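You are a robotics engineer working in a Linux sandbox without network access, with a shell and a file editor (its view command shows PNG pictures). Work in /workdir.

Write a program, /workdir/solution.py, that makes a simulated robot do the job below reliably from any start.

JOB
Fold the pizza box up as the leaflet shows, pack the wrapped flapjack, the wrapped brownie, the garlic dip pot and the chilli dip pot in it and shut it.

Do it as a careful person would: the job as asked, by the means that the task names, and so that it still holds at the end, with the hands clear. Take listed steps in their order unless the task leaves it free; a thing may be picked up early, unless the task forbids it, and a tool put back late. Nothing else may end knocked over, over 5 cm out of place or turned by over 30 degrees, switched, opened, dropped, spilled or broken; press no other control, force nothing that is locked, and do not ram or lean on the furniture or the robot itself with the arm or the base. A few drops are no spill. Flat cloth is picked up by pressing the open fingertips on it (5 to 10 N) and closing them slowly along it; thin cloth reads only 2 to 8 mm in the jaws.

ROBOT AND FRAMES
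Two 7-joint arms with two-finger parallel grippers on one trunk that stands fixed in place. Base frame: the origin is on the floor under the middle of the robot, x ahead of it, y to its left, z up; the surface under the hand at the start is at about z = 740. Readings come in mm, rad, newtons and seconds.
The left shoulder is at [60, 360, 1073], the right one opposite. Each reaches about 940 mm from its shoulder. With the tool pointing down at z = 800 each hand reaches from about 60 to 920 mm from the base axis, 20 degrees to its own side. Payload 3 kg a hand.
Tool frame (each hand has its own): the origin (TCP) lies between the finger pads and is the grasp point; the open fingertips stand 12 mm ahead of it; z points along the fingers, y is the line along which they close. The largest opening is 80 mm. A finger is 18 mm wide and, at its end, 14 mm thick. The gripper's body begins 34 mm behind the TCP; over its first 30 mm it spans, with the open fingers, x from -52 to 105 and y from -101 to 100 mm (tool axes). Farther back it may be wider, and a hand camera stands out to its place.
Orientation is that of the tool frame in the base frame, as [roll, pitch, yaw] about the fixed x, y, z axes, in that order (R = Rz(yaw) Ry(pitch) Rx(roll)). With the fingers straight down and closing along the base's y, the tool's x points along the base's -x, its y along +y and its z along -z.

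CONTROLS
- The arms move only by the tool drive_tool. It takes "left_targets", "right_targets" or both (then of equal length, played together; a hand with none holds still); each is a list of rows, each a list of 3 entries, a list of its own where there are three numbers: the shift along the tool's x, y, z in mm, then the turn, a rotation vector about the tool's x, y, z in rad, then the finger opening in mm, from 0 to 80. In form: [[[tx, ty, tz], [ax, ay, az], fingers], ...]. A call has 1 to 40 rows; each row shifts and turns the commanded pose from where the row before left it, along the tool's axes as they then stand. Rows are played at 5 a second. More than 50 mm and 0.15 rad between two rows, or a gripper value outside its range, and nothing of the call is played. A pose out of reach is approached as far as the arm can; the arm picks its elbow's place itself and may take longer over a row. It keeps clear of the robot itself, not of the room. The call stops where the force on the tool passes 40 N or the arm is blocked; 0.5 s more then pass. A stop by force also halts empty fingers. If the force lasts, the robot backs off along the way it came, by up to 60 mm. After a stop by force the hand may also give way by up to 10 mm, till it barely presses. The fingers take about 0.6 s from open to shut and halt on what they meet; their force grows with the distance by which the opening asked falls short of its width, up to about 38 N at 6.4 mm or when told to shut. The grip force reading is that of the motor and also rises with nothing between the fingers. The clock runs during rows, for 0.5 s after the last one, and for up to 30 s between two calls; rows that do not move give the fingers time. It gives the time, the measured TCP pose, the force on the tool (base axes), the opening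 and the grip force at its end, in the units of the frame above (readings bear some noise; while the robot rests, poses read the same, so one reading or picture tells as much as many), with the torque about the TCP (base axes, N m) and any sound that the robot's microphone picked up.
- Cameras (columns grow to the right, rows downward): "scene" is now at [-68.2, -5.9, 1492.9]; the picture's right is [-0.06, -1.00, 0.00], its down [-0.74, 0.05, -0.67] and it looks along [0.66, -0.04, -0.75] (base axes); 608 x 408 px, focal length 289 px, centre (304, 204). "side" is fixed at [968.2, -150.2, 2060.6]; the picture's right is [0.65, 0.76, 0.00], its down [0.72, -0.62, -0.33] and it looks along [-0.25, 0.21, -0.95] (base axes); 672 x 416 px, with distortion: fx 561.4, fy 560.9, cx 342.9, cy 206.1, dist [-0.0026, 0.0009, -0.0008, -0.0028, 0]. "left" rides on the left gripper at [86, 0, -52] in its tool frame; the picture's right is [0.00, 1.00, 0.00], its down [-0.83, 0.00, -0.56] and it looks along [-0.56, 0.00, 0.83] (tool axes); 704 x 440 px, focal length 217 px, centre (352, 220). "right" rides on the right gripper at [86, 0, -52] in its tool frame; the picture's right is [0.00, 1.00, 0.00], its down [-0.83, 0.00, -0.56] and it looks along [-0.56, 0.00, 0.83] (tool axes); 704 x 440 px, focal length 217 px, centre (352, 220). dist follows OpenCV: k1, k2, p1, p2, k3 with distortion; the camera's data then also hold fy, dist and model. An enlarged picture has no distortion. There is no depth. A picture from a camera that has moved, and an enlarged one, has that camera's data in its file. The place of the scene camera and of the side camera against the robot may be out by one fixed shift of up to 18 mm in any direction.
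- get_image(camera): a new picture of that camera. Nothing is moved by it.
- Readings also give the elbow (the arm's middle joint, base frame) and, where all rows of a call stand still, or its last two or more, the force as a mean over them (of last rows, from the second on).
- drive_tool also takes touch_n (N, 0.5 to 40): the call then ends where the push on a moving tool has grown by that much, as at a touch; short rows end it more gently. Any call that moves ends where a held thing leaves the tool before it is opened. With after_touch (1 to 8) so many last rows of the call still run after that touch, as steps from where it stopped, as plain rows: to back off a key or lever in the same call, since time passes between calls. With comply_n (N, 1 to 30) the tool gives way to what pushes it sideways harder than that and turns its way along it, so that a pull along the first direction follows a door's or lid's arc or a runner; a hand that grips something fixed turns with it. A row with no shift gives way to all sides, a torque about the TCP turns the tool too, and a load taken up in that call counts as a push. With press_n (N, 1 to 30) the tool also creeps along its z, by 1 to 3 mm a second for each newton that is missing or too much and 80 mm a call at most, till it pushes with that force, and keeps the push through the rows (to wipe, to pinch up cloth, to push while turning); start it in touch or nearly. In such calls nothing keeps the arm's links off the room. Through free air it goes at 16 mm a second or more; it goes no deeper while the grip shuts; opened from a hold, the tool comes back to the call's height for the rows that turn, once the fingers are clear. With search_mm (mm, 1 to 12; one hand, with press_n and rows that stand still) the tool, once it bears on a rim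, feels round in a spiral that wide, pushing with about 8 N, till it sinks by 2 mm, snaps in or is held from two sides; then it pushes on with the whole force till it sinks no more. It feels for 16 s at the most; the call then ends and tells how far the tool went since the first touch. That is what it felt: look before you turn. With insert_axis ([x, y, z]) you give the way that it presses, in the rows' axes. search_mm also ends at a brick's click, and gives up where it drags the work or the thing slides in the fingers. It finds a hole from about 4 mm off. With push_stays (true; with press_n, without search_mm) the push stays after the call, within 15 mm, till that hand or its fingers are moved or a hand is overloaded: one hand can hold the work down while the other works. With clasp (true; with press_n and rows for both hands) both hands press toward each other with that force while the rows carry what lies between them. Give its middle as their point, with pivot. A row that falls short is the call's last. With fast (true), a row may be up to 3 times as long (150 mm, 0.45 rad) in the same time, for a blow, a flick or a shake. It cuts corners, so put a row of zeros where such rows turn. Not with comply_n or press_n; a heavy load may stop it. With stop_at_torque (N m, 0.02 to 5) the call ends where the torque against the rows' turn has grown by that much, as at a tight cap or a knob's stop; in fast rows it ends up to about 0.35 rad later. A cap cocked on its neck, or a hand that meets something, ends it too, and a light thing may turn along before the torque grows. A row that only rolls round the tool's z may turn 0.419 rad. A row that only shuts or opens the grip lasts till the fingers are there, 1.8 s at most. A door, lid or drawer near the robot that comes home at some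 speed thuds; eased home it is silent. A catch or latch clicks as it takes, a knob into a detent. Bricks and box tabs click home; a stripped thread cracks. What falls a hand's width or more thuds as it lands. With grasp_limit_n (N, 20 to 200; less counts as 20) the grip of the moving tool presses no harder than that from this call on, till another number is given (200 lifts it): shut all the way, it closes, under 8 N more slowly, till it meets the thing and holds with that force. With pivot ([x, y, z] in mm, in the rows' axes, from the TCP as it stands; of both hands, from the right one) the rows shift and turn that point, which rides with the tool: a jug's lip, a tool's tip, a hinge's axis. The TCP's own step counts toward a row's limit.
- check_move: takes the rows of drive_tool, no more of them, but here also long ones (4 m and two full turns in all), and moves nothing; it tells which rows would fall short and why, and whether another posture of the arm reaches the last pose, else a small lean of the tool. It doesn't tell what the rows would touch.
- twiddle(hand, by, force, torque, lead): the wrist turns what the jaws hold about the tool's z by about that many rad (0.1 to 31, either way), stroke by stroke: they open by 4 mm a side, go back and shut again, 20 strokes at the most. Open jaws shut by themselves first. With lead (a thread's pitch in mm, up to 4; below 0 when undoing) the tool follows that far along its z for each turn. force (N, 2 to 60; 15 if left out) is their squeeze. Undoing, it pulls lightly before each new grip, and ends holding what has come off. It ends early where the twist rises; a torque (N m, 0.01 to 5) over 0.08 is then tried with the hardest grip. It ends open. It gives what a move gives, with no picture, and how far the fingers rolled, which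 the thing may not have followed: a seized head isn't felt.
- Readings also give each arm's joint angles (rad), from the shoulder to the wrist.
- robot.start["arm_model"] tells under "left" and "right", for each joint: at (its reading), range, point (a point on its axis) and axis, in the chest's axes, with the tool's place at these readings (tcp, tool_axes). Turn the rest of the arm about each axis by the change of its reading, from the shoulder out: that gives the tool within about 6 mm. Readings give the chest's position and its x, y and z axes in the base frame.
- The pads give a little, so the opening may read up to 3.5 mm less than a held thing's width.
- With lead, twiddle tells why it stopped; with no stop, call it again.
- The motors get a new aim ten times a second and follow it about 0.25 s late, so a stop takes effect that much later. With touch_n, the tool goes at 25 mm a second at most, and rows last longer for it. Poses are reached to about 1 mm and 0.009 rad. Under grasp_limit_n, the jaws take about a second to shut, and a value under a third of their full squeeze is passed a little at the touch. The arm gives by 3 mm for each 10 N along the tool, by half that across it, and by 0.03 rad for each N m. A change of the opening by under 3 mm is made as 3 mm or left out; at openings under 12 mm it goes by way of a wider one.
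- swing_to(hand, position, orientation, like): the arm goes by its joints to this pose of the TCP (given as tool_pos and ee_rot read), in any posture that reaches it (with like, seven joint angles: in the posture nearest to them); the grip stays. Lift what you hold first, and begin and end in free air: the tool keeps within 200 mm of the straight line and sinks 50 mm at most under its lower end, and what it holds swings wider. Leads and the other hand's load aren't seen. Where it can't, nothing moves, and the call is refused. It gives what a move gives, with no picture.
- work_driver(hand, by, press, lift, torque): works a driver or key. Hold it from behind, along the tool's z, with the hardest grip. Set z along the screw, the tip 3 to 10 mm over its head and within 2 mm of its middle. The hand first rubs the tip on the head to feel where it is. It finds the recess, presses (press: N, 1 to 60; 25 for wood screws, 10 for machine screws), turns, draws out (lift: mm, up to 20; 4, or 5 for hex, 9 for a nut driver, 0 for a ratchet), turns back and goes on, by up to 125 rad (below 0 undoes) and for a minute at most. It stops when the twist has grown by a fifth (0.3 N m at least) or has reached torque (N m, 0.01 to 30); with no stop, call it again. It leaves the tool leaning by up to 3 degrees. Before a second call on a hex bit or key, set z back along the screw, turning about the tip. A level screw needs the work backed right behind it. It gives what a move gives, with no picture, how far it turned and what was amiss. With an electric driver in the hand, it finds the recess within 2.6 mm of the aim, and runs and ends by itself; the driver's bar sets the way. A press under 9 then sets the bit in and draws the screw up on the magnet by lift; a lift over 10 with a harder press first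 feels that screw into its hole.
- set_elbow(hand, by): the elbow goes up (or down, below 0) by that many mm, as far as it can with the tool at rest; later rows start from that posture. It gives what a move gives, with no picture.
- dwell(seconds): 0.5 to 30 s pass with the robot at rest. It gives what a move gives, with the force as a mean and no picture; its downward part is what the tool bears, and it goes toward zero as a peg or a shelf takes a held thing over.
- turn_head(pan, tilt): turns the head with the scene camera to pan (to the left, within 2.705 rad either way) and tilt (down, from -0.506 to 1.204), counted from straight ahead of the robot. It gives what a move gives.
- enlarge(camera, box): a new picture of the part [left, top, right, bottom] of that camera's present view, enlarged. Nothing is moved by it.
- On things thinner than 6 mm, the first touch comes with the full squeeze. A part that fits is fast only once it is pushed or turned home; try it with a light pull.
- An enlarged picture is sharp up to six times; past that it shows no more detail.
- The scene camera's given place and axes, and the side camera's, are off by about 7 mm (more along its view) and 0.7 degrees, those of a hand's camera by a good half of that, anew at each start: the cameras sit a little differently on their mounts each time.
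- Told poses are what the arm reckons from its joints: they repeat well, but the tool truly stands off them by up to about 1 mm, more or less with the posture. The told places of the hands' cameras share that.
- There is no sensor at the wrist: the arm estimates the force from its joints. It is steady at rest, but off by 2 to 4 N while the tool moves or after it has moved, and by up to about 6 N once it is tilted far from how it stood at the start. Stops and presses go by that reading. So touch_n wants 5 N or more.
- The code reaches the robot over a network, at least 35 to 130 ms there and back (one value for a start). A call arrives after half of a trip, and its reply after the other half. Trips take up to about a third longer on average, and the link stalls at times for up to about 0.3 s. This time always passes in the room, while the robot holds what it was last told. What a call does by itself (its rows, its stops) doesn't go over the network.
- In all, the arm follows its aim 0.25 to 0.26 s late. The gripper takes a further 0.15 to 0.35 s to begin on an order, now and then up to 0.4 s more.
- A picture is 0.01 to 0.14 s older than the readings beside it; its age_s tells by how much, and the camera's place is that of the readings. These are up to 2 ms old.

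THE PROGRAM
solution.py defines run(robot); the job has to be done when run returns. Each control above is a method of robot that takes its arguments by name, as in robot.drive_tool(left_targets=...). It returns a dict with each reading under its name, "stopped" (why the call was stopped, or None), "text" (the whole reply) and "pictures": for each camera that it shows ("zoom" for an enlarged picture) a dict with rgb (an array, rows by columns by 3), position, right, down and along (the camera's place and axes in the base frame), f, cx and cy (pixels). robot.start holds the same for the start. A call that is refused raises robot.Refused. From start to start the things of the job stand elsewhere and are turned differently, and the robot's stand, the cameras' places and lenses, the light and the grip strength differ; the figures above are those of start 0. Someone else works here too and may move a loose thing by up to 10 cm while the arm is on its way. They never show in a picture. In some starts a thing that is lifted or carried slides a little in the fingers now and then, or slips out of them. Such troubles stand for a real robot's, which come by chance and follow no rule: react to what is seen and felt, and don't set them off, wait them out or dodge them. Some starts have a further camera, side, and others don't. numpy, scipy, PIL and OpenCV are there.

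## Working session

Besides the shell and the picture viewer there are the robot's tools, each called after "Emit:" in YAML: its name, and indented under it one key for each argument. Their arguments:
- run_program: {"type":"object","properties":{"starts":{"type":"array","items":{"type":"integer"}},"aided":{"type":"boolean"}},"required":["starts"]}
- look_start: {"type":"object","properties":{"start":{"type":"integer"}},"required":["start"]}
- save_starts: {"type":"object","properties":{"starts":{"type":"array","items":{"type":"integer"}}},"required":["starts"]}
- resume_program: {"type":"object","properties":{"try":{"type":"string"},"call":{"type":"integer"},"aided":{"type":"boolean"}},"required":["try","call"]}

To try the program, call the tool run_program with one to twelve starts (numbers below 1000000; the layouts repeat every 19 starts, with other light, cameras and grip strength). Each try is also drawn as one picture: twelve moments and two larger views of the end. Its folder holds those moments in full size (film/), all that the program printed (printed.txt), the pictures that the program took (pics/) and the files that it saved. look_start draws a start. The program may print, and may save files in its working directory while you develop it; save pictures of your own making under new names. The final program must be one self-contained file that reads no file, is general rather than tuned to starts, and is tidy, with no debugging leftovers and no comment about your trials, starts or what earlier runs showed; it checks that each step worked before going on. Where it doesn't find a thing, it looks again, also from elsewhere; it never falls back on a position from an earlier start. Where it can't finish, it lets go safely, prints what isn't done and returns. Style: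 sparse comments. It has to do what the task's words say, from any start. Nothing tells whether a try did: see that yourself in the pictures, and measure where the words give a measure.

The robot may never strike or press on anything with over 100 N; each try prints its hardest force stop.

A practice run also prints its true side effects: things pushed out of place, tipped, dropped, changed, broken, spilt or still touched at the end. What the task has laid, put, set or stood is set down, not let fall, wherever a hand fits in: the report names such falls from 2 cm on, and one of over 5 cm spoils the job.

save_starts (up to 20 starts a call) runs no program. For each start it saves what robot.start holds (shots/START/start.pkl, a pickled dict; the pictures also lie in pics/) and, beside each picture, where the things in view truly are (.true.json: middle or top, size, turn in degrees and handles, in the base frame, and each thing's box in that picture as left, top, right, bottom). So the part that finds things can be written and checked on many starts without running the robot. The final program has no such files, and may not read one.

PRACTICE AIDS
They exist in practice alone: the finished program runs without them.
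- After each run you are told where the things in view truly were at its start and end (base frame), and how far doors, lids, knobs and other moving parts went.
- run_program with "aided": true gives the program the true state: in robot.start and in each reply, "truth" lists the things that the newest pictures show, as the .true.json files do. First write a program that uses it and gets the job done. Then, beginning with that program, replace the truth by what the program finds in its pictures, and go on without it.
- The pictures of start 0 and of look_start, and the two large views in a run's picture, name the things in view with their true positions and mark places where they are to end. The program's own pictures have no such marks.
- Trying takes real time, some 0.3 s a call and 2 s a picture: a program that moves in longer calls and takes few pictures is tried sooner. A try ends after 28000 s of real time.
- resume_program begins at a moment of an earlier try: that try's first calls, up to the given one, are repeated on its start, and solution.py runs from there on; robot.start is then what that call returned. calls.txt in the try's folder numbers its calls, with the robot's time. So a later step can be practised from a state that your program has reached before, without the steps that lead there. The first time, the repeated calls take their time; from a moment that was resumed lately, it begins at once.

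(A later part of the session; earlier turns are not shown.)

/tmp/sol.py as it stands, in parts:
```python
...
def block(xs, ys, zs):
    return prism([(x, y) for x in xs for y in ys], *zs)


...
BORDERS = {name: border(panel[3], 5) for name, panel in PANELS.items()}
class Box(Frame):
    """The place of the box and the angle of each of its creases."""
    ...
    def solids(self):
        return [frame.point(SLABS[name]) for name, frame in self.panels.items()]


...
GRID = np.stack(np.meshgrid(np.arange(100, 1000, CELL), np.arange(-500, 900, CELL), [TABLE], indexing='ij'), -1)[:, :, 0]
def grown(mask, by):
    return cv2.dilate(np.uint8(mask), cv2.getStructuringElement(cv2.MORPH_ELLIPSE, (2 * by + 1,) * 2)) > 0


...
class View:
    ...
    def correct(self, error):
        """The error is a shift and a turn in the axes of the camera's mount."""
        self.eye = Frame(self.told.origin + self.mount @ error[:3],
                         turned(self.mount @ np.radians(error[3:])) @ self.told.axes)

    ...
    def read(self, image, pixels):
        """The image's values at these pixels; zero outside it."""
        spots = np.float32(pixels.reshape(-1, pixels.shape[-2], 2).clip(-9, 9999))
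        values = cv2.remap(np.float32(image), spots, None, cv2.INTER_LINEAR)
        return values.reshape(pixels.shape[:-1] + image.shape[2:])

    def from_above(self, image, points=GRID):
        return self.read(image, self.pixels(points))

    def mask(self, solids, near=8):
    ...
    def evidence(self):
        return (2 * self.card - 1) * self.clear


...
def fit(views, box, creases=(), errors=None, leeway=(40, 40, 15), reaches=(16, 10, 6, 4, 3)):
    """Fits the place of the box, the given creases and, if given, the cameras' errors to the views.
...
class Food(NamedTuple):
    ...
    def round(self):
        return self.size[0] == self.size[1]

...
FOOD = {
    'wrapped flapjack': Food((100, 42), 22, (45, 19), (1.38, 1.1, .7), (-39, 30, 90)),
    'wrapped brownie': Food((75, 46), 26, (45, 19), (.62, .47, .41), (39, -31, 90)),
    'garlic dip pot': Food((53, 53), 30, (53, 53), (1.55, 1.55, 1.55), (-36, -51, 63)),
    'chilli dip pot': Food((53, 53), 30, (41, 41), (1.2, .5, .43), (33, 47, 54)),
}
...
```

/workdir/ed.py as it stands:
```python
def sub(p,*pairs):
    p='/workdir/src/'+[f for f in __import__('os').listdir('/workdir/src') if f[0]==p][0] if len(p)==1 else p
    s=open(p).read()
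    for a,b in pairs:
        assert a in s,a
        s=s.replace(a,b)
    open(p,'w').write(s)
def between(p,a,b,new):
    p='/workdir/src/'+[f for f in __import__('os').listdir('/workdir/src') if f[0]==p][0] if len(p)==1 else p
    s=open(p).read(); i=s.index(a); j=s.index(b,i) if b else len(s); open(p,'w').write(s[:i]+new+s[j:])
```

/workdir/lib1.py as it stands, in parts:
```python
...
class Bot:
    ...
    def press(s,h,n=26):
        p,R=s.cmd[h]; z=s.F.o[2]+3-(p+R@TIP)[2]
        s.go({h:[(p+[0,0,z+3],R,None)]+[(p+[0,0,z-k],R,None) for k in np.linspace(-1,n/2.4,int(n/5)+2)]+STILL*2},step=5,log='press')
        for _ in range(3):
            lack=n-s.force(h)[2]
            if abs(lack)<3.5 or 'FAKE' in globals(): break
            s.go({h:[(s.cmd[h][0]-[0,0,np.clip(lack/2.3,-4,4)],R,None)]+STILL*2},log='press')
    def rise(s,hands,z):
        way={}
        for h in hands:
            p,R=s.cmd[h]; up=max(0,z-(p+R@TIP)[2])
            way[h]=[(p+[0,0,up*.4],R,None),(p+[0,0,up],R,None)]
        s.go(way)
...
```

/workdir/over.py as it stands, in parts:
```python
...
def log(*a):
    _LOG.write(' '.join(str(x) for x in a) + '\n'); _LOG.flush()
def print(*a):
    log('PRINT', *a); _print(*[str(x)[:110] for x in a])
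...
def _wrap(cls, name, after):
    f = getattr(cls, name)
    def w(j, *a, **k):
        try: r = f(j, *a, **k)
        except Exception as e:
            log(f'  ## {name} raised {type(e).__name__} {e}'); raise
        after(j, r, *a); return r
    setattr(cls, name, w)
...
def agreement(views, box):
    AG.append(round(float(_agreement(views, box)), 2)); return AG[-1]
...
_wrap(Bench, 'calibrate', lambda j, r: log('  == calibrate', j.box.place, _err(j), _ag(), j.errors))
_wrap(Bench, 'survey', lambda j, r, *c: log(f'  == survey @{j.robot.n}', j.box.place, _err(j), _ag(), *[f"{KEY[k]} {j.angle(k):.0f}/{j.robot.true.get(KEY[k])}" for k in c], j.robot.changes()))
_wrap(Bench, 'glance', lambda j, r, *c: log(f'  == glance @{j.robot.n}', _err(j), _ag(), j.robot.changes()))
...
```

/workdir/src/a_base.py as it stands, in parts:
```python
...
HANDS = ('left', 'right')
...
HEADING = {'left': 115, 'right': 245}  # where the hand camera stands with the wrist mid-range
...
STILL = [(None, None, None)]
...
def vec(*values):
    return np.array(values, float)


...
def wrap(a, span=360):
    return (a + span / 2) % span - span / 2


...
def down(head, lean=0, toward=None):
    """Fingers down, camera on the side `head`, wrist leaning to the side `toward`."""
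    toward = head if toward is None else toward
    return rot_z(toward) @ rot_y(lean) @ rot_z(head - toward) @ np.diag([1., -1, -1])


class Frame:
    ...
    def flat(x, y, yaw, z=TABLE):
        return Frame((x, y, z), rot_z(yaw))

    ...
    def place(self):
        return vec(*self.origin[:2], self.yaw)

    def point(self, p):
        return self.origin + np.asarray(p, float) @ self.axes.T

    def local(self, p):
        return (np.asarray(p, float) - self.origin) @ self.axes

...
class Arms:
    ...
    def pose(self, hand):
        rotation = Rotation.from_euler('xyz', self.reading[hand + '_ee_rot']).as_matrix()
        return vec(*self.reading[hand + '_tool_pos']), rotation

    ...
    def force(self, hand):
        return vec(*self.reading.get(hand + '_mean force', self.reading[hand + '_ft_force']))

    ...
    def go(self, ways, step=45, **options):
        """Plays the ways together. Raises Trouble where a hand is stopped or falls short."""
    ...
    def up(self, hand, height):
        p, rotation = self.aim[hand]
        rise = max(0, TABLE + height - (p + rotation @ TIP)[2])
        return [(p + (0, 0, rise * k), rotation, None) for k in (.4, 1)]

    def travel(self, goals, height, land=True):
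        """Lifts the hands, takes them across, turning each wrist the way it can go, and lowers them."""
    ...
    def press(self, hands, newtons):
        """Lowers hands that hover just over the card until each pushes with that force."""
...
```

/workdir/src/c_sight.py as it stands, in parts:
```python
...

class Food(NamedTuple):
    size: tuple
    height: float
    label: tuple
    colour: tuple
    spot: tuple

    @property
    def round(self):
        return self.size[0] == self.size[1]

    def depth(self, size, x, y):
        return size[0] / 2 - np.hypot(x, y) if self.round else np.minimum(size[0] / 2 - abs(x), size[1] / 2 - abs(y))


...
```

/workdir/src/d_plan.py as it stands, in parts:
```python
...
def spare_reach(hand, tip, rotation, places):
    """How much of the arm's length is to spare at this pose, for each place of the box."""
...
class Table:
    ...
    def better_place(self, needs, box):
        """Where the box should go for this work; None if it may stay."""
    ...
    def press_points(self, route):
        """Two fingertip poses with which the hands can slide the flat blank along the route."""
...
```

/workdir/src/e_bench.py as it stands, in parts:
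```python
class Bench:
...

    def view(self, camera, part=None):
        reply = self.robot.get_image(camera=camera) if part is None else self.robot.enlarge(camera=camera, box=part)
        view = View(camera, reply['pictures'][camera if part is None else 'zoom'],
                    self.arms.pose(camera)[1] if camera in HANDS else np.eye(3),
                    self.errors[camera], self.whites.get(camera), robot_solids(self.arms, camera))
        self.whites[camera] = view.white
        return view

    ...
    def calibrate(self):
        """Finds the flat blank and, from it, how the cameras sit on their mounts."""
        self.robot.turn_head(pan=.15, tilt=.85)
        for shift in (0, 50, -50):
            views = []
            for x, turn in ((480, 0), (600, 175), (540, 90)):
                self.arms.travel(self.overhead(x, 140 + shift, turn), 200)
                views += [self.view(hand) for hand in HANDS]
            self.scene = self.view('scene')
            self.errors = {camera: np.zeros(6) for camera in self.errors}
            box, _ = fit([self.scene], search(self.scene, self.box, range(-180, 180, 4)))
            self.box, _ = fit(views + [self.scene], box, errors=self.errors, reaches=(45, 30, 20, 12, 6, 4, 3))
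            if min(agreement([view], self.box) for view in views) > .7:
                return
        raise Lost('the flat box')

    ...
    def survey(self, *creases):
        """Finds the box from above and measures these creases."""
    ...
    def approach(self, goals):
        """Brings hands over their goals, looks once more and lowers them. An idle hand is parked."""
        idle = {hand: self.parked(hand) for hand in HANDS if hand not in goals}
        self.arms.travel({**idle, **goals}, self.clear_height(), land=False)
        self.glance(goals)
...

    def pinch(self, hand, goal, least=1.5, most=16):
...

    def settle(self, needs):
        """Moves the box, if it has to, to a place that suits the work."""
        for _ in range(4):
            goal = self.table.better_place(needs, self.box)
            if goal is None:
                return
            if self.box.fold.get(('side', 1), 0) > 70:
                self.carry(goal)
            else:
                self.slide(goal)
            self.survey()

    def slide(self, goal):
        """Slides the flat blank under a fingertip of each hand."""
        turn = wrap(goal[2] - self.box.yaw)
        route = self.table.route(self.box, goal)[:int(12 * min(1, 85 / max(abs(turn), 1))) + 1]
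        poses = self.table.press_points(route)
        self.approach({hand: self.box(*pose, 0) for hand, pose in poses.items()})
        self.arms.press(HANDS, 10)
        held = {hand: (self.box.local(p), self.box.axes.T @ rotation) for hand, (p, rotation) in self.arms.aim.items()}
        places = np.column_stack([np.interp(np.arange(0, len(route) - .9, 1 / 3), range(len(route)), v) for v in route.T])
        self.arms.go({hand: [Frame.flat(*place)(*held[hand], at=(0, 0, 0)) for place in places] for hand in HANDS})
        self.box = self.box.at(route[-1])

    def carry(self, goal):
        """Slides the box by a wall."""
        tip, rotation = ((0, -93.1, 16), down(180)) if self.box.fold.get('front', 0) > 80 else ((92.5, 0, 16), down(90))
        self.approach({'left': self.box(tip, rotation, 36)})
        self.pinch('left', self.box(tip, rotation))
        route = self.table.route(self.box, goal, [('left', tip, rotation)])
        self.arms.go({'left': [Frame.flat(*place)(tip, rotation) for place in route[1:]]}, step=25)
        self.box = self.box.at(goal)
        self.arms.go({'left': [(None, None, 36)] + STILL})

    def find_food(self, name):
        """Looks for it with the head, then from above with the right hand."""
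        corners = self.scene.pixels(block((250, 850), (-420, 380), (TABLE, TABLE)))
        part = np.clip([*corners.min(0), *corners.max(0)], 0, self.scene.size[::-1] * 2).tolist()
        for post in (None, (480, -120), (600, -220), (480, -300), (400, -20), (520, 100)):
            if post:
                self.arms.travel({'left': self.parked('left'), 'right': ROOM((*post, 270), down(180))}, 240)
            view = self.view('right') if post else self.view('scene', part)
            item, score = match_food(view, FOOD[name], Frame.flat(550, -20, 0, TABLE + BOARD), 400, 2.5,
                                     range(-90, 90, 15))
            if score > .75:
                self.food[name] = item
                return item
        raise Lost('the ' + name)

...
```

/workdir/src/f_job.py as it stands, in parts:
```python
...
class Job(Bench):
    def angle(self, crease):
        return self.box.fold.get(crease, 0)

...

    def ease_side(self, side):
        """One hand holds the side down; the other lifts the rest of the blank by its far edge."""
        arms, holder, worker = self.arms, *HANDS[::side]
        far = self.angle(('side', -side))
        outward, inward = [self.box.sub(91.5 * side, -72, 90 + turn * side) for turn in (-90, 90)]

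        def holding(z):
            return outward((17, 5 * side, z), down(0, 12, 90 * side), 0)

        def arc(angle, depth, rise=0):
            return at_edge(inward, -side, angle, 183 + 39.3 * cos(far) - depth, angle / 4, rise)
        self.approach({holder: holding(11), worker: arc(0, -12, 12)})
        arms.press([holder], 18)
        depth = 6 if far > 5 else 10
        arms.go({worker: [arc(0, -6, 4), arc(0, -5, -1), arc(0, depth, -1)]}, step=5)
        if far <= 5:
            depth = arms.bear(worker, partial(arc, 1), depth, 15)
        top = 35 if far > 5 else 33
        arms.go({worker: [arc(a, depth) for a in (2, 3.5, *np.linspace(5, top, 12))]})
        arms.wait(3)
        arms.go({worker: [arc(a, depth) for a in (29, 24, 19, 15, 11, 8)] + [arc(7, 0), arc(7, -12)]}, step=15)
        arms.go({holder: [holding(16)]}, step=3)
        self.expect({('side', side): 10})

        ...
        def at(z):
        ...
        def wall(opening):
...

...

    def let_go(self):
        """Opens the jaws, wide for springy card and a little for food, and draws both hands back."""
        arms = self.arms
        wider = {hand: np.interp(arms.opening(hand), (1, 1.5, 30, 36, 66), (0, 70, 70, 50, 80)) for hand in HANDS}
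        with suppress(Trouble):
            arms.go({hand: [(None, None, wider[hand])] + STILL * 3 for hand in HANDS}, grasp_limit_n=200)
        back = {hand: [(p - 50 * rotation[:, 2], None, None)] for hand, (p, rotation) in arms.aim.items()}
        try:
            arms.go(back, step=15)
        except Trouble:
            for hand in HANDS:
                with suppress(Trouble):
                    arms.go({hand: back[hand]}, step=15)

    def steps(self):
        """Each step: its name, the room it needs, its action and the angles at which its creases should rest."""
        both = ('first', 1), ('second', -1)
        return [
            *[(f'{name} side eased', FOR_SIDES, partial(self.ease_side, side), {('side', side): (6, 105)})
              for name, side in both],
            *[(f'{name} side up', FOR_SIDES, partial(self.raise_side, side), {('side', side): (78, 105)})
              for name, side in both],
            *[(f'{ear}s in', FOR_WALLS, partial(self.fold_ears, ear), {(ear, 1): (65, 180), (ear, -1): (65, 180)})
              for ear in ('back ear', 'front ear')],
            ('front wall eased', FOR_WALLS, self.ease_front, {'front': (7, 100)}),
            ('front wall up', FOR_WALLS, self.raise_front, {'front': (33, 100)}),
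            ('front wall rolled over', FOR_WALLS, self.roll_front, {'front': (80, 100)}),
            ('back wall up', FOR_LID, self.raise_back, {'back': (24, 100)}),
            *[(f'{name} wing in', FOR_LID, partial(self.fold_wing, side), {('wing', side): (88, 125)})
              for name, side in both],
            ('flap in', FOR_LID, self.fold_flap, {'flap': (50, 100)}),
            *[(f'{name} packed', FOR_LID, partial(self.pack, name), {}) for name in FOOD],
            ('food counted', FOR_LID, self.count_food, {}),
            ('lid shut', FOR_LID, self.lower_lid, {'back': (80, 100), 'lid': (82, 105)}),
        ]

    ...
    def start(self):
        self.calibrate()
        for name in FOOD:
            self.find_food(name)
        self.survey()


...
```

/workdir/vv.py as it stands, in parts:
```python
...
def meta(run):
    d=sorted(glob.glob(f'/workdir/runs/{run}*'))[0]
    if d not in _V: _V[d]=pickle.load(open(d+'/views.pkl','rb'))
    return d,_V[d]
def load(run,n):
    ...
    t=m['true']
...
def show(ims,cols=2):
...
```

Emit:
resume_program:
  try: "057_start0"
  call: 19
  aided: true

```text
start 0: the program ran to its end; ended at 37 s after 14 calls; force stops 1, the hardest at 40 N; side effects: pizza box is still touched; pizza box lid is still touched; picture: runs/062_start0/film.png
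truly, at the start (base frame, mm): pizza box middle [676.0, 190.0, 741.0], turned -6.0 degrees; wrapped flapjack middle [617.0, -159.0, 761.0], turned -167.0 degrees; pizza box inside top [676.0, 192.0, 743.0], turned -6.0 degrees; wrapped brownie middle [634.0, -234.0, 763.0], turned -167.0 degrees; garlic dip pot middle [640.0, -71.0, 765.0], turned -167.0 degrees; chilli dip pot middle [558.0, -89.0, 765.0], turned -167.0 degrees; green board middle [616.0, -158.0, 745.0], turned -167.0 degrees; pizza box left side middle [566.0, 202.0, 741.0], turned to 0.0 degrees (shut 90.0, open 0.0); pizza box left back ear middle [578.0, 317.0, 741.0], turned to 0.0 degrees (shut 90.0, open 0.0); pizza box inner wall middle [659.0, 30.0, 741.0], turned to 0.0 degrees (shut 90.0, open 0.0); pizza box left front ear middle [553.0, 85.0, 741.0], turned to -0.0 degrees (shut 90.0, open 0.0); pizza box back wall middle [688.0, 306.0, 742.0], turned to 0.2 degrees (shut 90.0, open 0.0); pizza box wall top middle [661.0, 52.0, 741.0], turned to 0.0 degrees (shut 90.0, open 0.0); pizza box front wall middle [664.0, 75.0, 741.0], turned to -0.0 degrees (shut 90.0, open 0.0); pizza box left lid wing middle [599.0, 430.0, 743.0], turned to -0.0 degrees (shut 90.0, open 0.0); pizza box right side middle [787.0, 179.0, 741.0], turned to 0.0 degrees (shut 90.0, open 0.0)
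truly, at the end (base frame, mm): pizza box middle [673.0, 170.0, 742.0], turned -6.0 degrees; wrapped flapjack middle [617.0, -159.0, 761.0], turned -167.0 degrees; pizza box inside top [673.0, 172.0, 743.0], turned -6.0 degrees; wrapped brownie middle [634.0, -234.0, 763.0], turned -167.0 degrees; garlic dip pot middle [640.0, -71.0, 765.0], turned -167.0 degrees; chilli dip pot middle [558.0, -89.0, 765.0], turned -167.0 degrees; pizza box lid middle [699.0, 396.0, 742.0], turned to 0.4 degrees (shut 90.0, open 0.0); pizza box left side middle [563.0, 182.0, 742.0], turned to 0.4 degrees (shut 90.0, open 0.0); pizza box left front ear middle [550.0, 66.0, 742.0], turned to 0.1 degrees (shut 90.0, open 0.0); pizza box front wall middle [660.0, 54.0, 742.0], turned to 0.3 degrees (shut 90.0, open 0.0); pizza box back wall middle [686.0, 286.0, 741.0], turned to -0.0 degrees (shut 90.0, open 0.0); pizza box left lid wing middle [598.0, 410.0, 742.0], turned to 0.3 degrees (shut 90.0, open 0.0); pizza box right lid wing middle [800.0, 387.0, 742.0], turned to 0.3 degrees (shut 90.0, open 0.0); pizza box wall top middle [658.0, 32.0, 742.0], turned to -0.0 degrees (shut 90.0, open 0.0); pizza box lid flap middle [710.0, 502.0, 743.0], turned to 1.7 degrees (shut 90.0, open 0.0); pizza box inner wall middle [655.0, 9.0, 742.0], turned to -0.0 degrees (shut 90.0, open 0.0)
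truly, parts that move: pizza box left side turns from 90 (shut) to 0 (open) degrees: 0 at the start, 0 to 0.4 on the way, 0.4 at the end; pizza box left back ear turns from 90 (shut) to 0 (open) degrees: 0 at the start, 0 to 0 on the way, 0 at the end; pizza box inner wall turns from 90 (shut) to 0 (open) degrees: 0 at the start, 0 to 0 on the way, -0 at the end; pizza box left front ear turns from 90 (shut) to 0 (open) degrees: -0 at the start, -0 to 0.1 on the way, 0.1 at the end; pizza box back wall turns from 90 (shut) to 0 (open) degrees: 0.2 at the start, -0 to 0.2 on the way, -0 at the end; pizza box wall top turns from 90 (shut) to 0 (open) degrees: 0 at the start, 0 to 0 on the way, -0 at the end; pizza box front wall turns from 90 (shut) to 0 (open) degrees: -0 at the start, -0 to 0.3 on the way, 0.3 at the end; pizza box left lid wing turns from 90 (shut) to 0 (open) degrees: -0 at the start, -0 to 0.3 on the way, 0.3 at the end
EXC ^^^^^^^^^^^^^^^^^^^^^^^^^
  File "solution.py", line 175, in go
    raise Trouble(stopped or 'a pose is out of reach')
<run_path>.Trouble: stopped in row 4 (right hand): the force on the tool passed its limit at 40 N (the readings are from after the stop); the commanded pose is now the measured one
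```

```bash
cd /workdir && W=190 ./R 062 '\[' END; python3 - <<'E'
from vv import *
fs=sorted(glob.glob('runs/062*/pics/*left.png'))[-7:]+sorted(glob.glob('runs/062*/pics/*scene.png'))[-1:]
show([np.array(Image.open(f).convert('RGB'))[:330,:608] for f in fs],3)
E
```

```text
[21 24] travel:196<approach:774 l[0 214 76]F[-2 1 1]o0g30 r[-58 -45 77]F[0 1 -2]o0g29 
 == glance @23 err [0.2 -0. 0.] [1.0] 
[24 27] travel:196<approach:776 l[-1 216 10]F[0 0 2]o0g29 r[-58 -45 10]F[-1 1 1]o0g29 
[26 29] press:217 l[0 216 4]F[-3 0 5]o0g29 r[-58 -44 4]F[0 1 4]o0g30 
[27 30] press:223 l[0 216 3]F[-5 0 10]o0g29 r[-58 -44 4]F[-2 -2 10]o0g30 Fl=2.6
[28 32] press:223 l[1 216 3]F[-6 0 14]o0g29 r[-58 -44 3]F[-1 -2 12]o0g29 
[29 33] l[1 209 3]F[-1 7 14]o0g29 r[-58 -51 3]F[-1 5 10]o0g30 box=[677 184 741 -6 0]
[31 35] l[1 199 3]F[1 6 13]o0g29 r[-58 -62 3]F[-2 4 10]o0g30 box=[676 174 741 -6 0]
[33 36] l[0 194 4]F[-1 0 2]o0g29 r[-60 -68 4]F[-1 1 0]o0 STOP stopped in row 4 (right hand): the force on the tool passed its limit at 40 N (the readings are from ['stopped in row 4 (right h
Traceback (most recent call last):
 File "solution.py", line 1403, in run
 try: _run(spy)
 ~~~~^^^^^
 File "solution.py", line 1418, in _run
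 arms.go({hand: [j.box.sub(x, y)(*held[hand], at=(0, 0, 0))] + STILL * 2 for hand in HANDS}, step=4)
 ~~~~~~~^^^^^^^^^^^^^^^^^^^^^^^^^^^^^^^^^^^^^^^^^^^^^^^^^^^^^^^^^^^^^^^^^^^^^^^^^^^^^^^^^^^^^^^^^^^^
 File "solution.py", line 175, in go
 raise Trouble(stopped or 'a pose is out of reach')
<run_path>.Trouble: stopped in row 4 (right hand): the force on the tool passed its limit at 40 N (the readings are from after the stop); the commanded pose is now the measured one

END 36.5 cpu 0 {'box': array([673., 170., 742., -6., 0.]), 'wrapped flapjack': array([617., -159., 761., -167., 0.]), 'wrapped brownie': array([634., -234., 763., -167., 0.]), 'garlic dip po
```

View /workdir/v/a.png

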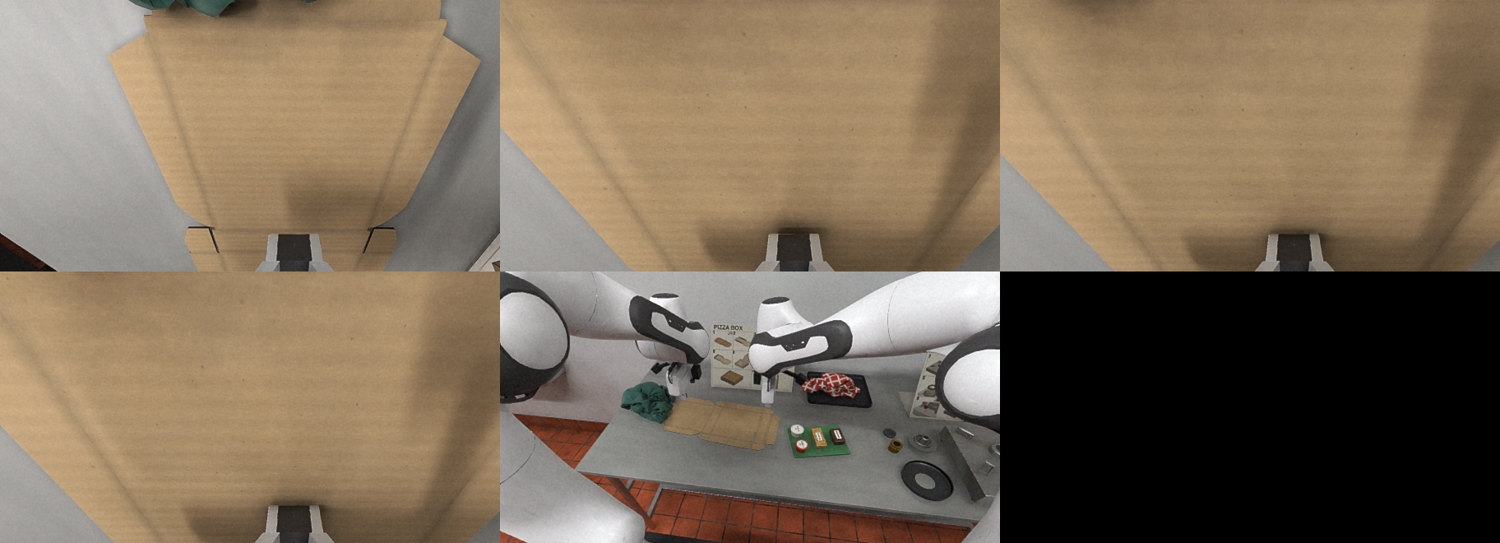

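```bash
cd /workdir && python3 - <<'E'
from vv import *
fs=sorted(glob.glob('runs/062*/film/*.png')); print(fs)
show([cv2.resize(np.array(Image.open(f).convert('RGB'))[110:230,150:330],None,fx=4,fy=4,interpolation=cv2.INTER_CUBIC) for f in (fs[0],fs[-1])],2)
E
cat > x3.py <<'E'
def _run(robot):
    j = Job(robot); j.start(); arms = j.arms
    j.box = j.box
    poses = {'left': (vec(110, 0, 10), down(0)), 'right': (vec(-110, 0, 10), down(180))}
    sign = 1
    for rep in range(2):
      for newtons, step, opening in ((5, 6, 0), (10, 6, 0), (5, 15, 0), (10, 15, 0), (5, 15, 30), (10, 15, 30), (3, 15, 0)):
        t = robot.true['box']; j.box = Box((t[0], t[1], t[3]), {}); box = j.box
        try:
            arms.travel({hand: box(*pose, opening) for hand, pose in poses.items()}, 30)
            arms.press(HANDS, newtons)
            held = {hand: (box.local(p), box.axes.T @ r) for hand, (p, r) in arms.aim.items()}
            f = [round(arms.force(h)[2]) for h in HANDS]
            goal = Frame.flat(600, 205 + 40 * sign, 90 + 15 * sign); sign = -sign
            places = np.linspace(box.place, goal.place, int(120 / step) + 1)[1:]
            arms.go({hand: [Frame.flat(*p)(*held[hand], at=(0, 0, 0)) for p in places] + STILL * 2 for hand in HANDS})
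            t = robot.true['box']
            log('RES', newtons, step, opening, f, 'miss', t[[0, 1, 3]] - goal.place, 'of', goal.place - box.place)
        except Trouble as e:
            log('RES', newtons, step, opening, str(e)[:90])
        arms.go({h: arms.up(h, 20) for h in HANDS})
E
ls runs | tr '\n' ' '
```

```text
['runs/062_start0/film/00_0s.png', 'runs/062_start0/film/01_10s.png', 'runs/062_start0/film/02_10s.png', 'runs/062_start0/film/03_16s.png', 'runs/062_start0/film/04_20s.png', 'runs/062_start0/film/05_20s.png', 'runs/062_start0/film/06_21s.png', 'runs/062_start0/film/07_21s.png', 'runs/062_start0/film/08_27s.png', 'runs/062_start0/film/09_33s.png', 'runs/062_start0/film/10_33s.png', 'runs/062_start0/film/11_37s.png']
002_start2 003_start2 004_start16 005_start16 006_start16 007_start16 008_start16 009_start16 010_start16 011_start16 012_start16 013_start16 014_start16 015_start13 016_start13 017_start13 018_start13 019_start13 020_start13 021_start13 022_start13 023_start13 024_start13 025_start7 026_start7 027_start7 028_start7 029_start13 030_start13 031_start13 032_start13 033_start7 034_start7 035_start7 036_start7 037_start7 038_start7 039_start7 040_start7 041_start7 042_start7 043_start7 044_start7 045_start7 046_start7 047_start7 048_start7 049_start7 050_start7 051_start7 052_start1 053_start1 053_start14 053_start9 054_start1 054_start14 054_start9 055_start1 055_start14 055_start9 056_start14 057_start0 057_start1 057_start5 057_start9 058_start5 059_start5 060_start5 061_start5 062_start0 
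```

View /workdir/v/a.png

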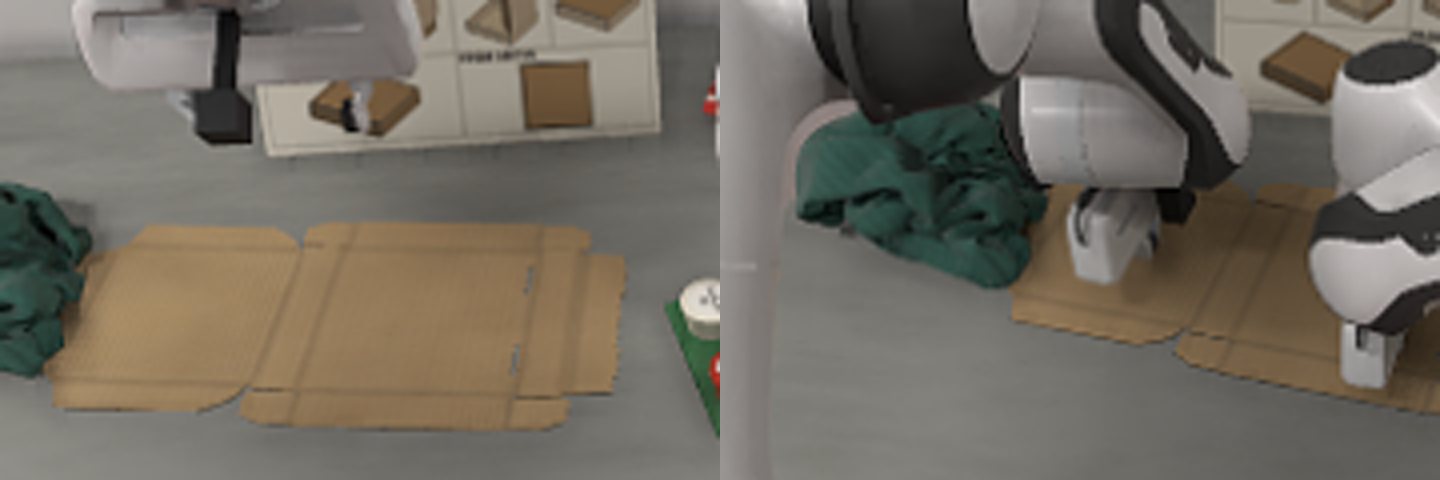

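```bash
cd /workdir && ./build dev extra=x3.py
```

```text
(no output)
```

Emit:
run_program:
  starts: [7]
  aided: true

```text
start 7: the program ran to its end; ended at 150 s after 93 calls; force stops 3, the hardest at 40 N; side effects: none; picture: runs/063_start7/film.png
truly, at the start (base frame, mm): pizza box middle [605.0, 203.0, 741.0], turned 90.0 degrees; wrapped flapjack middle [553.0, -177.0, 761.0], turned -30.0 degrees; pizza box inside top [603.0, 203.0, 743.0], turned 90.0 degrees; wrapped brownie middle [591.0, -110.0, 763.0], turned -30.0 degrees; garlic dip pot middle [476.0, -226.0, 765.0], turned -30.0 degrees; chilli dip pot middle [549.0, -268.0, 765.0], turned -30.0 degrees; pizza box back wall middle [488.0, 202.0, 741.0], turned to 0.0 degrees (shut 90.0, open 0.0); pizza box left back ear middle [489.0, 91.0, 741.0], turned to 0.0 degrees (shut 90.0, open 0.0); pizza box left side middle [605.0, 92.0, 741.0], turned to 0.0 degrees (shut 90.0, open 0.0); pizza box right back ear middle [489.0, 313.0, 741.0], turned to 0.0 degrees (shut 90.0, open 0.0); pizza box right side middle [604.0, 314.0, 741.0], turned to 0.0 degrees (shut 90.0, open 0.0); pizza box lid middle [377.0, 202.0, 741.0], turned to 0.0 degrees (shut 90.0, open 0.0); pizza box left lid wing middle [375.0, 100.0, 741.0], turned to 0.0 degrees (shut 90.0, open 0.0); pizza box front wall middle [721.0, 203.0, 741.0], turned to -0.0 degrees (shut 90.0, open 0.0); pizza box right lid wing middle [374.0, 304.0, 741.0], turned to 0.0 degrees (shut 90.0, open 0.0); pizza box left front ear middle [722.0, 92.0, 741.0], turned to 0.0 degrees (shut 90.0, open 0.0)
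truly, at the end (base frame, mm): pizza box middle [598.0, 232.0, 742.0], turned 99.0 degrees; wrapped flapjack middle [553.0, -177.0, 761.0], turned -30.0 degrees; pizza box inside top [596.0, 231.0, 743.0], turned 99.0 degrees; wrapped brownie middle [591.0, -110.0, 763.0], turned -30.0 degrees; garlic dip pot middle [476.0, -226.0, 765.0], turned -30.0 degrees; chilli dip pot middle [549.0, -268.0, 765.0], turned -30.0 degrees; pizza box right side middle [581.0, 342.0, 741.0], turned to 0.0 degrees (shut 90.0, open 0.0); pizza box left side middle [615.0, 122.0, 742.0], turned to -0.0 degrees (shut 90.0, open 0.0); pizza box left back ear middle [501.0, 104.0, 742.0], turned to 0.2 degrees (shut 90.0, open 0.0); pizza box right front ear middle [697.0, 360.0, 742.0], turned to 0.1 degrees (shut 90.0, open 0.0); pizza box right back ear middle [466.0, 323.0, 742.0], turned to 0.3 degrees (shut 90.0, open 0.0); pizza box left front ear middle [731.0, 140.0, 742.0], turned to 0.1 degrees (shut 90.0, open 0.0); pizza box front wall middle [713.0, 250.0, 742.0], turned to 0.0 degrees (shut 90.0, open 0.0); pizza box back wall middle [483.0, 214.0, 742.0], turned to -0.0 degrees (shut 90.0, open 0.0); pizza box wall top middle [735.0, 253.0, 742.0], turned to -0.0 degrees (shut 90.0, open 0.0); pizza box inner wall middle [757.0, 257.0, 742.0], turned to -0.0 degrees (shut 90.0, open 0.0)
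truly, parts that move: pizza box back wall turns from 90 (shut) to 0 (open) degrees: 0 at the start, 0 to 0 on the way, -0 at the end; pizza box left back ear turns from 90 (shut) to 0 (open) degrees: 0 at the start, 0 to 0.2 on the way, 0.2 at the end; pizza box left side turns from 90 (shut) to 0 (open) degrees: 0 at the start, 0 to 0 on the way, -0 at the end; pizza box right back ear turns from 90 (shut) to 0 (open) degrees: 0 at the start, 0 to 0.3 on the way, 0.3 at the end; pizza box right side turns from 90 (shut) to 0 (open) degrees: 0 at the start, 0 to 0 on the way, 0 at the end; pizza box lid turns from 90 (shut) to 0 (open) degrees: 0 at the start, 0 to 0 on the way, 0 at the end; pizza box left lid wing turns from 90 (shut) to 0 (open) degrees: 0 at the start, 0 to 0 on the way, 0 at the end; pizza box front wall turns from 90 (shut) to 0 (open) degrees: -0 at the start, -0 to -0 on the way, 0 at the end
```

```bash
cd /workdir && ./S 063 'RES|Trace|END'
```

```text
--- runs/063_start7
RES 5 6 0 [4, 3] miss [-2. -4. -3.] of [-5. 42. 15.]
RES 10 6 0 [7, 9] miss [0. 6. 4.] of [2. -75. -27.]
RES 5 15 0 [5, 6] miss [1. -9. -8.] of [0. 74. 26.]
RES 10 15 0 stopped in row 8 (left hand): the force on the tool passed its limit at 40 N (the readings
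RES 5 15 30 [5, 2] miss [-11. -16. -12.] of [-3. 61. 23.]
RES 10 15 30 [10, 9] miss [-3. 8. 4.] of [11. -64. -18.]
RES 3 15 0 [1, 1] miss [-11. -34. -18.] of [3. 72. 26.]
RES 5 6 0 [5, 5] miss [-1. 6. 2.] of [11. -46. -12.]
RES 10 6 0 [9, 7] miss [0. -3. -5.] of [1. 75. 28.]
RES 5 15 0 [5, 5] miss [1. 10. 7.] of [0. -77. -25.]
RES 10 15 0 [10, 8] miss [-1. -6. -4.] of [-1. 70. 23.]
RES 5 15 30 stopped in row 9 (left hand): the force on the tool passed its limit at 40 N (the readings
RES 10 15 30 [9, 10] miss [-2. -7. -5.] of [7. 64. 19.]
RES 3 15 0 stopped in row 3 (left hand): the force on the tool passed its limit at 40 N (the readings
END 150.2 cpu 3 {'box': array([598., 232., 742., 99., 0.]), 'wrapped flapjack': array([553., -177., 761., -30., 0.]), 'wrapped brownie': array([591., -110., 763., -30., 0
```

```bash
cd /workdir
python3 - <<'E'
from ed import *
sub('c',('''class Food(NamedTuple):''','''def covered(views, box):
    """The points of the flat blank, in its frame, on which something lies."""
    seen = np.any([view.from_above(view.clear * view.mask(box.solids())) > .9 for view in views], 0)
    card = np.any([view.from_above(view.clear * view.card) > .5 for view in views], 0)
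    return box.local(GRID[grown(~grown(card | ~seen, 2), 2)])[:, :2]


class Food(NamedTuple):'''))
E
cat > t6.py <<'E'
from vv import *
for run in sorted(glob.glob('runs/05[357]_*'))+['runs/063_start7']:
    r=run[5:]+'/'
    try:
        d,V=meta(r); ns=sorted(V)[:7]; e=V[sorted(V)[8]]
        vs=[load(r,n) for n in ns]
    except Exception as x: print(r,x); continue
    for v in vs: v.correct(e['errors'][v.camera])
    c=covered(vs,Box(e['place'],{})); print(r,len(c),(c.min(0),c.max(0)) if len(c) else '')
E
python3 t6.py
```

```text
053_start1/ [Errno 20] Not a directory: '/workdir/runs/053_start1/calls.txt/views.pkl'
053_start14/ [Errno 20] Not a directory: '/workdir/runs/053_start14/calls.txt/views.pkl'
053_start9/ [Errno 20] Not a directory: '/workdir/runs/053_start9/calls.txt/views.pkl'
055_start1/ [Errno 20] Not a directory: '/workdir/runs/055_start1/calls.txt/views.pkl'
055_start14/ [Errno 20] Not a directory: '/workdir/runs/055_start14/calls.txt/views.pkl'
055_start9/ [Errno 20] Not a directory: '/workdir/runs/055_start9/calls.txt/views.pkl'
057_start0/ [Errno 20] Not a directory: '/workdir/runs/057_start0/calls.txt/views.pkl'
057_start1/ [Errno 20] Not a directory: '/workdir/runs/057_start1/calls.txt/views.pkl'
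057_start5/ [Errno 20] Not a directory: '/workdir/runs/057_start5/calls.txt/views.pkl'
057_start9/ [Errno 20] Not a directory: '/workdir/runs/057_start9/calls.txt/views.pkl'
063_start7/ [Errno 20] Not a directory: '/workdir/runs/063_start7/calls.txt/views.pkl'
```

```bash
cd /workdir && sed -i "s|d=sorted(glob.glob(f'/workdir/runs/{run}\*'))\[0\]|d=sorted(glob.glob(f'/workdir/runs/{run}') or glob.glob(f'/workdir/runs/{run}*'))[0]|" vv.py build && sed -i "s|r=run\[5:\]+'/'|r=run[5:]|; s|e=V\[sorted(V)\[8\]\]|e=V[sorted(V)[7]]|" t6.py && python3 t6.py
```

```text
053_start1 0 
053_start14 0 
053_start9 0 
055_start1 0 
055_start14 0 
055_start9 0 
057_start0 24 (array([-64.1, 333.9]), array([-43.8, 354.3]))
057_start1 0 
057_start5 0 
057_start9 0 
063_start7 0 
```

```bash
cd /workdir && python3 - <<'E'
from vv import *
r='057_start0'; d,V=meta(r); ns=sorted(V)[:7]; e=V[sorted(V)[7]]
vs=[load(r,n) for n in ns]
for v in vs: v.correct(e['errors'][v.camera])
box=Box(e['place'],{})
P=np.stack(np.meshgrid(np.arange(-150,150,.7),np.arange(520,250,-.7),[2.8],indexing='xy'),-1)[:,:,0]
ims=[]
for v in vs+[load('062',22)]:
    a=np.uint8(v.from_above(np.float32(v.pic),box.point(P)).clip(0,255))
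    for p in BORDERS['flap'][:,:2]: cv2.circle(a,(int((p[0]+150)/.7),int((520-p[1])/.7)),1,(255,0,255),-1)
    cv2.putText(a,str(box.local(v.eye.origin).round()),(3,14),0,.5,(255,255,0),1)
    if a.mean()>20: ims.append(a)
show(ims,3)
E
```

```text
(no output)
```

View /workdir/v/a.png

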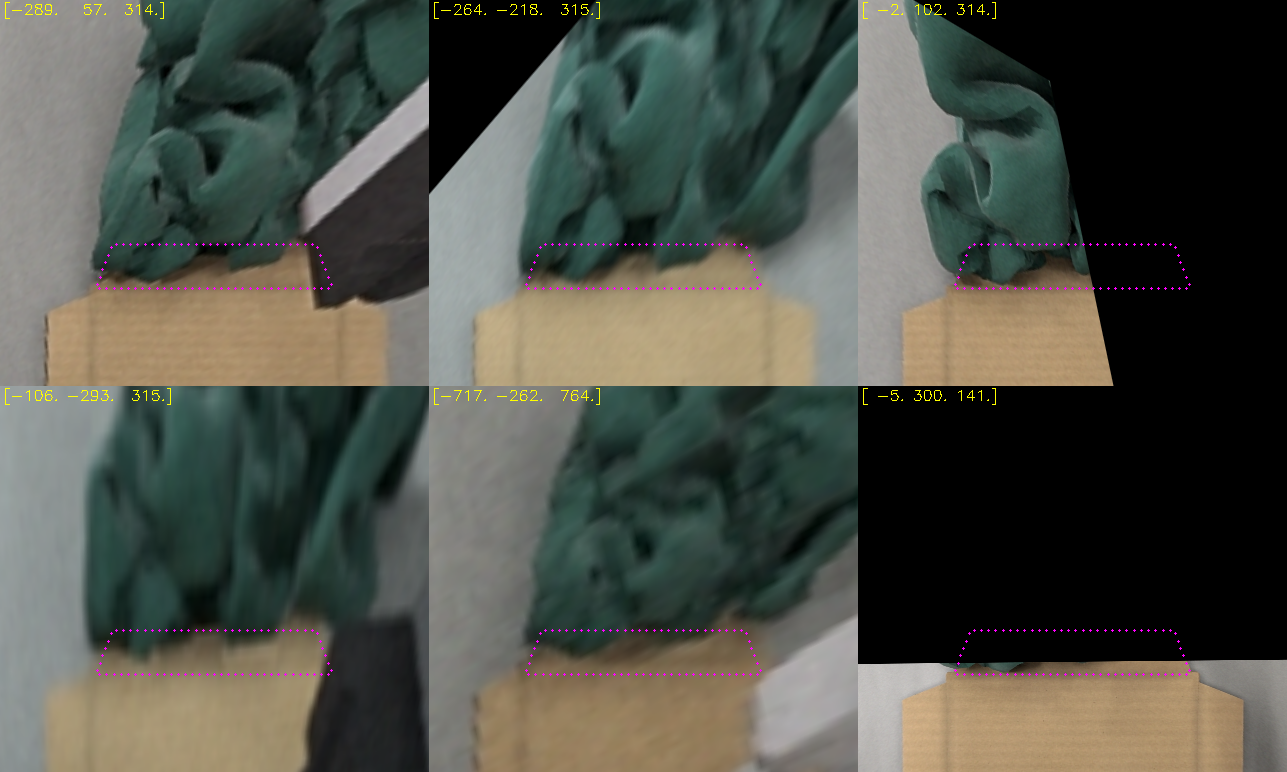

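```bash
cd /workdir && python3 - <<'E'
from ed import *
between('c','def covered(views, box):','class Food(','''def covered(views, box):
    """The points of the flat blank that most views show as hidden under something."""
    votes = sum(view.from_above(view.evidence() * view.mask(box.solids())) for view in views)
    return GRID[grown(~grown(votes > -.9, 1), 1)]


''')
sub('e',("""            self.box, _ = fit(views + [self.scene], box, errors=self.errors, reaches=(45, 30, 20, 12, 6, 4, 3))
            if min(agreement([view], self.box) for view in views) > .7:
                return
""","""            self.box, _ = fit(views + [self.scene], box, errors=self.errors, reaches=(45, 30, 20, 12, 6, 4, 3))
            if min(agreement([view], self.box) for view in views) > .7:
                return views + [self.scene]
"""),('''"""Finds the flat blank and, from it, how the cameras sit on their mounts."""''','''"""Finds the flat blank and, from it, how the cameras sit on their mounts. Returns the views."""'''))
between('e','    def settle(self, needs):','    def find_food(','''    def settle(self, needs):
        """Moves the box, if it has to, to a place that suits the work."""
        for _ in range(6):
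            goal = self.table.better_place(needs, self.box)
            if goal is None:
                return
            try:
                (self.carry if self.angle(('side', 1)) > 70 else self.slide)(goal)
            except Trouble as trouble:
                print(f'moving the box: {trouble}')
                self.let_go()
            self.survey()

    def lead(self, hands, route):
        """Takes the box along the route with the hands that are on it."""
        arms = self.arms
        held = {hand: (self.box.local(arms.aim[hand][0]), self.box.axes.T @ arms.aim[hand][1]) for hand in hands}
        ways = {hand: [Frame.flat(*place)(*held[hand], at=(0, 0, 0)) for place in route] for hand in hands}
        try:
            arms.go({hand: way[1:] for hand, way in ways.items()}, step=10 if len(hands) > 1 else 25)
        finally:
            off = sum(norm([waypoint[0] - arms.pose(hand)[0] for waypoint in ways[hand]], axis=1) for hand in hands)
            self.box = self.box.at(route[off.argmin()])

    def slide(self, goal):
        """Slides the flat blank under a fingertip of each hand."""
        turn = wrap(goal[2] - self.box.yaw)
        route = self.table.route(self.box, goal)[:int(12 * min(1, 85 / max(abs(turn), 1))) + 1]
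        self.approach({hand: self.box(*pose, 0) for hand, pose in self.table.press_points(route).items()})
        self.arms.press(HANDS, 11)
        self.lead(HANDS, route)

    def carry(self, goal):
        """Slides the box by a wall."""
        tip, rotation = ((0, -93.1, 16), down(180)) if self.angle('front') > 80 else ((92.5, 0, 16), down(90))
        self.approach({'left': self.box(tip, rotation, 36)})
        self.pinch('left', self.box(tip, rotation))
        self.lead(['left'], self.table.route(self.box, goal, [('left', tip, rotation)]))
        self.arms.go({'left': [(None, None, 36)] + STILL})

    def uncover(self, cover):
        """Holds the blank down and pushes off the thing that lies on these points of its rim."""
        x, y, _ = self.box.local(cover).mean(0)
        line = self.box.sub(x, y, 90 * np.sign(y) if abs(y - 83) > 2 * abs(x) else 90 - 90 * np.sign(x))
        start, rim = line.local(cover)[:, 0].min(), line.local(np.vstack(self.box.solids()))[:, 0].max()
        pusher, holder = HANDS[::1 if line.origin[1] > self.box.origin[1] else -1]
        spot = max(block((-60, 60), (-50, 50), (10, 10)),
                   key=lambda spot: spare_reach(holder, spot, down(0), self.box.place[None]))

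        def pushing(x):
            return line((x, 0, 7), down(0, 32, 180), 60, (8.7, 0, 12))
        self.approach({holder: self.box(spot, down(HEADING[holder] - self.box.yaw), 0), pusher: pushing(start - 22)})
        self.arms.press([holder], 18)
        self.arms.go({pusher: [pushing(rim + 6)] + STILL + [pushing(rim - 25)]}, step=5)

''')
s=open('src/f_job.py').read()
i=s.index('    def let_go(self):'); k=s.index('    def steps(self):')
lg=s[i:k]; s=s[:i]+s[k:]
i=s.index('    def angle(self'); k=s.index('    def ease_side')
ang=s[i:k]; s=s[:i]+s[k:]
open('src/f_job.py','w').write(s)
sub('e',('    def settle(self, needs):',lg+'    def settle(self, needs):'),('    def view(self, camera',ang+'    def view(self, camera'))
sub('f',("""        self.calibrate()
        for name in FOOD:""","""        for _ in range(3):
            cover = covered(self.calibrate(), self.box)
            if len(cover) < 25:
                break
            try:
                self.uncover(cover)
            except Trouble:
                self.let_go()
        for name in FOOD:"""))
s=open('over.py').read()
s=s.replace("_wrap(Bench, 'survey'","_wrap(Bench, 'uncover', lambda j, r, c: log('  == uncover', len(c), j.box.local(c).min(0), j.box.local(c).max(0)))\n_wrap(Bench, 'survey'")
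open('over.py','w').write(s)
E
sed -i 's/print(r,len(c),(c.min(0),c.max(0)) if len(c) else .*/c=Box(e["place"],{}).local(c); print(r,len(c),(c.min(0),c.max(0)) if len(c) else "")/' t6.py; python3 t6.py; ./build dev "until=second side eased"
```

```text
053_start1 0 
053_start14 0 
053_start9 0 
055_start1 0 
055_start14 0 
055_start9 0 
057_start0 113 (array([-76.1, 330.4,   0. ]), array([ 39.7, 356.9,   0. ]))
057_start1 0 
057_start5 0 
057_start9 0 
063_start7 0 
```

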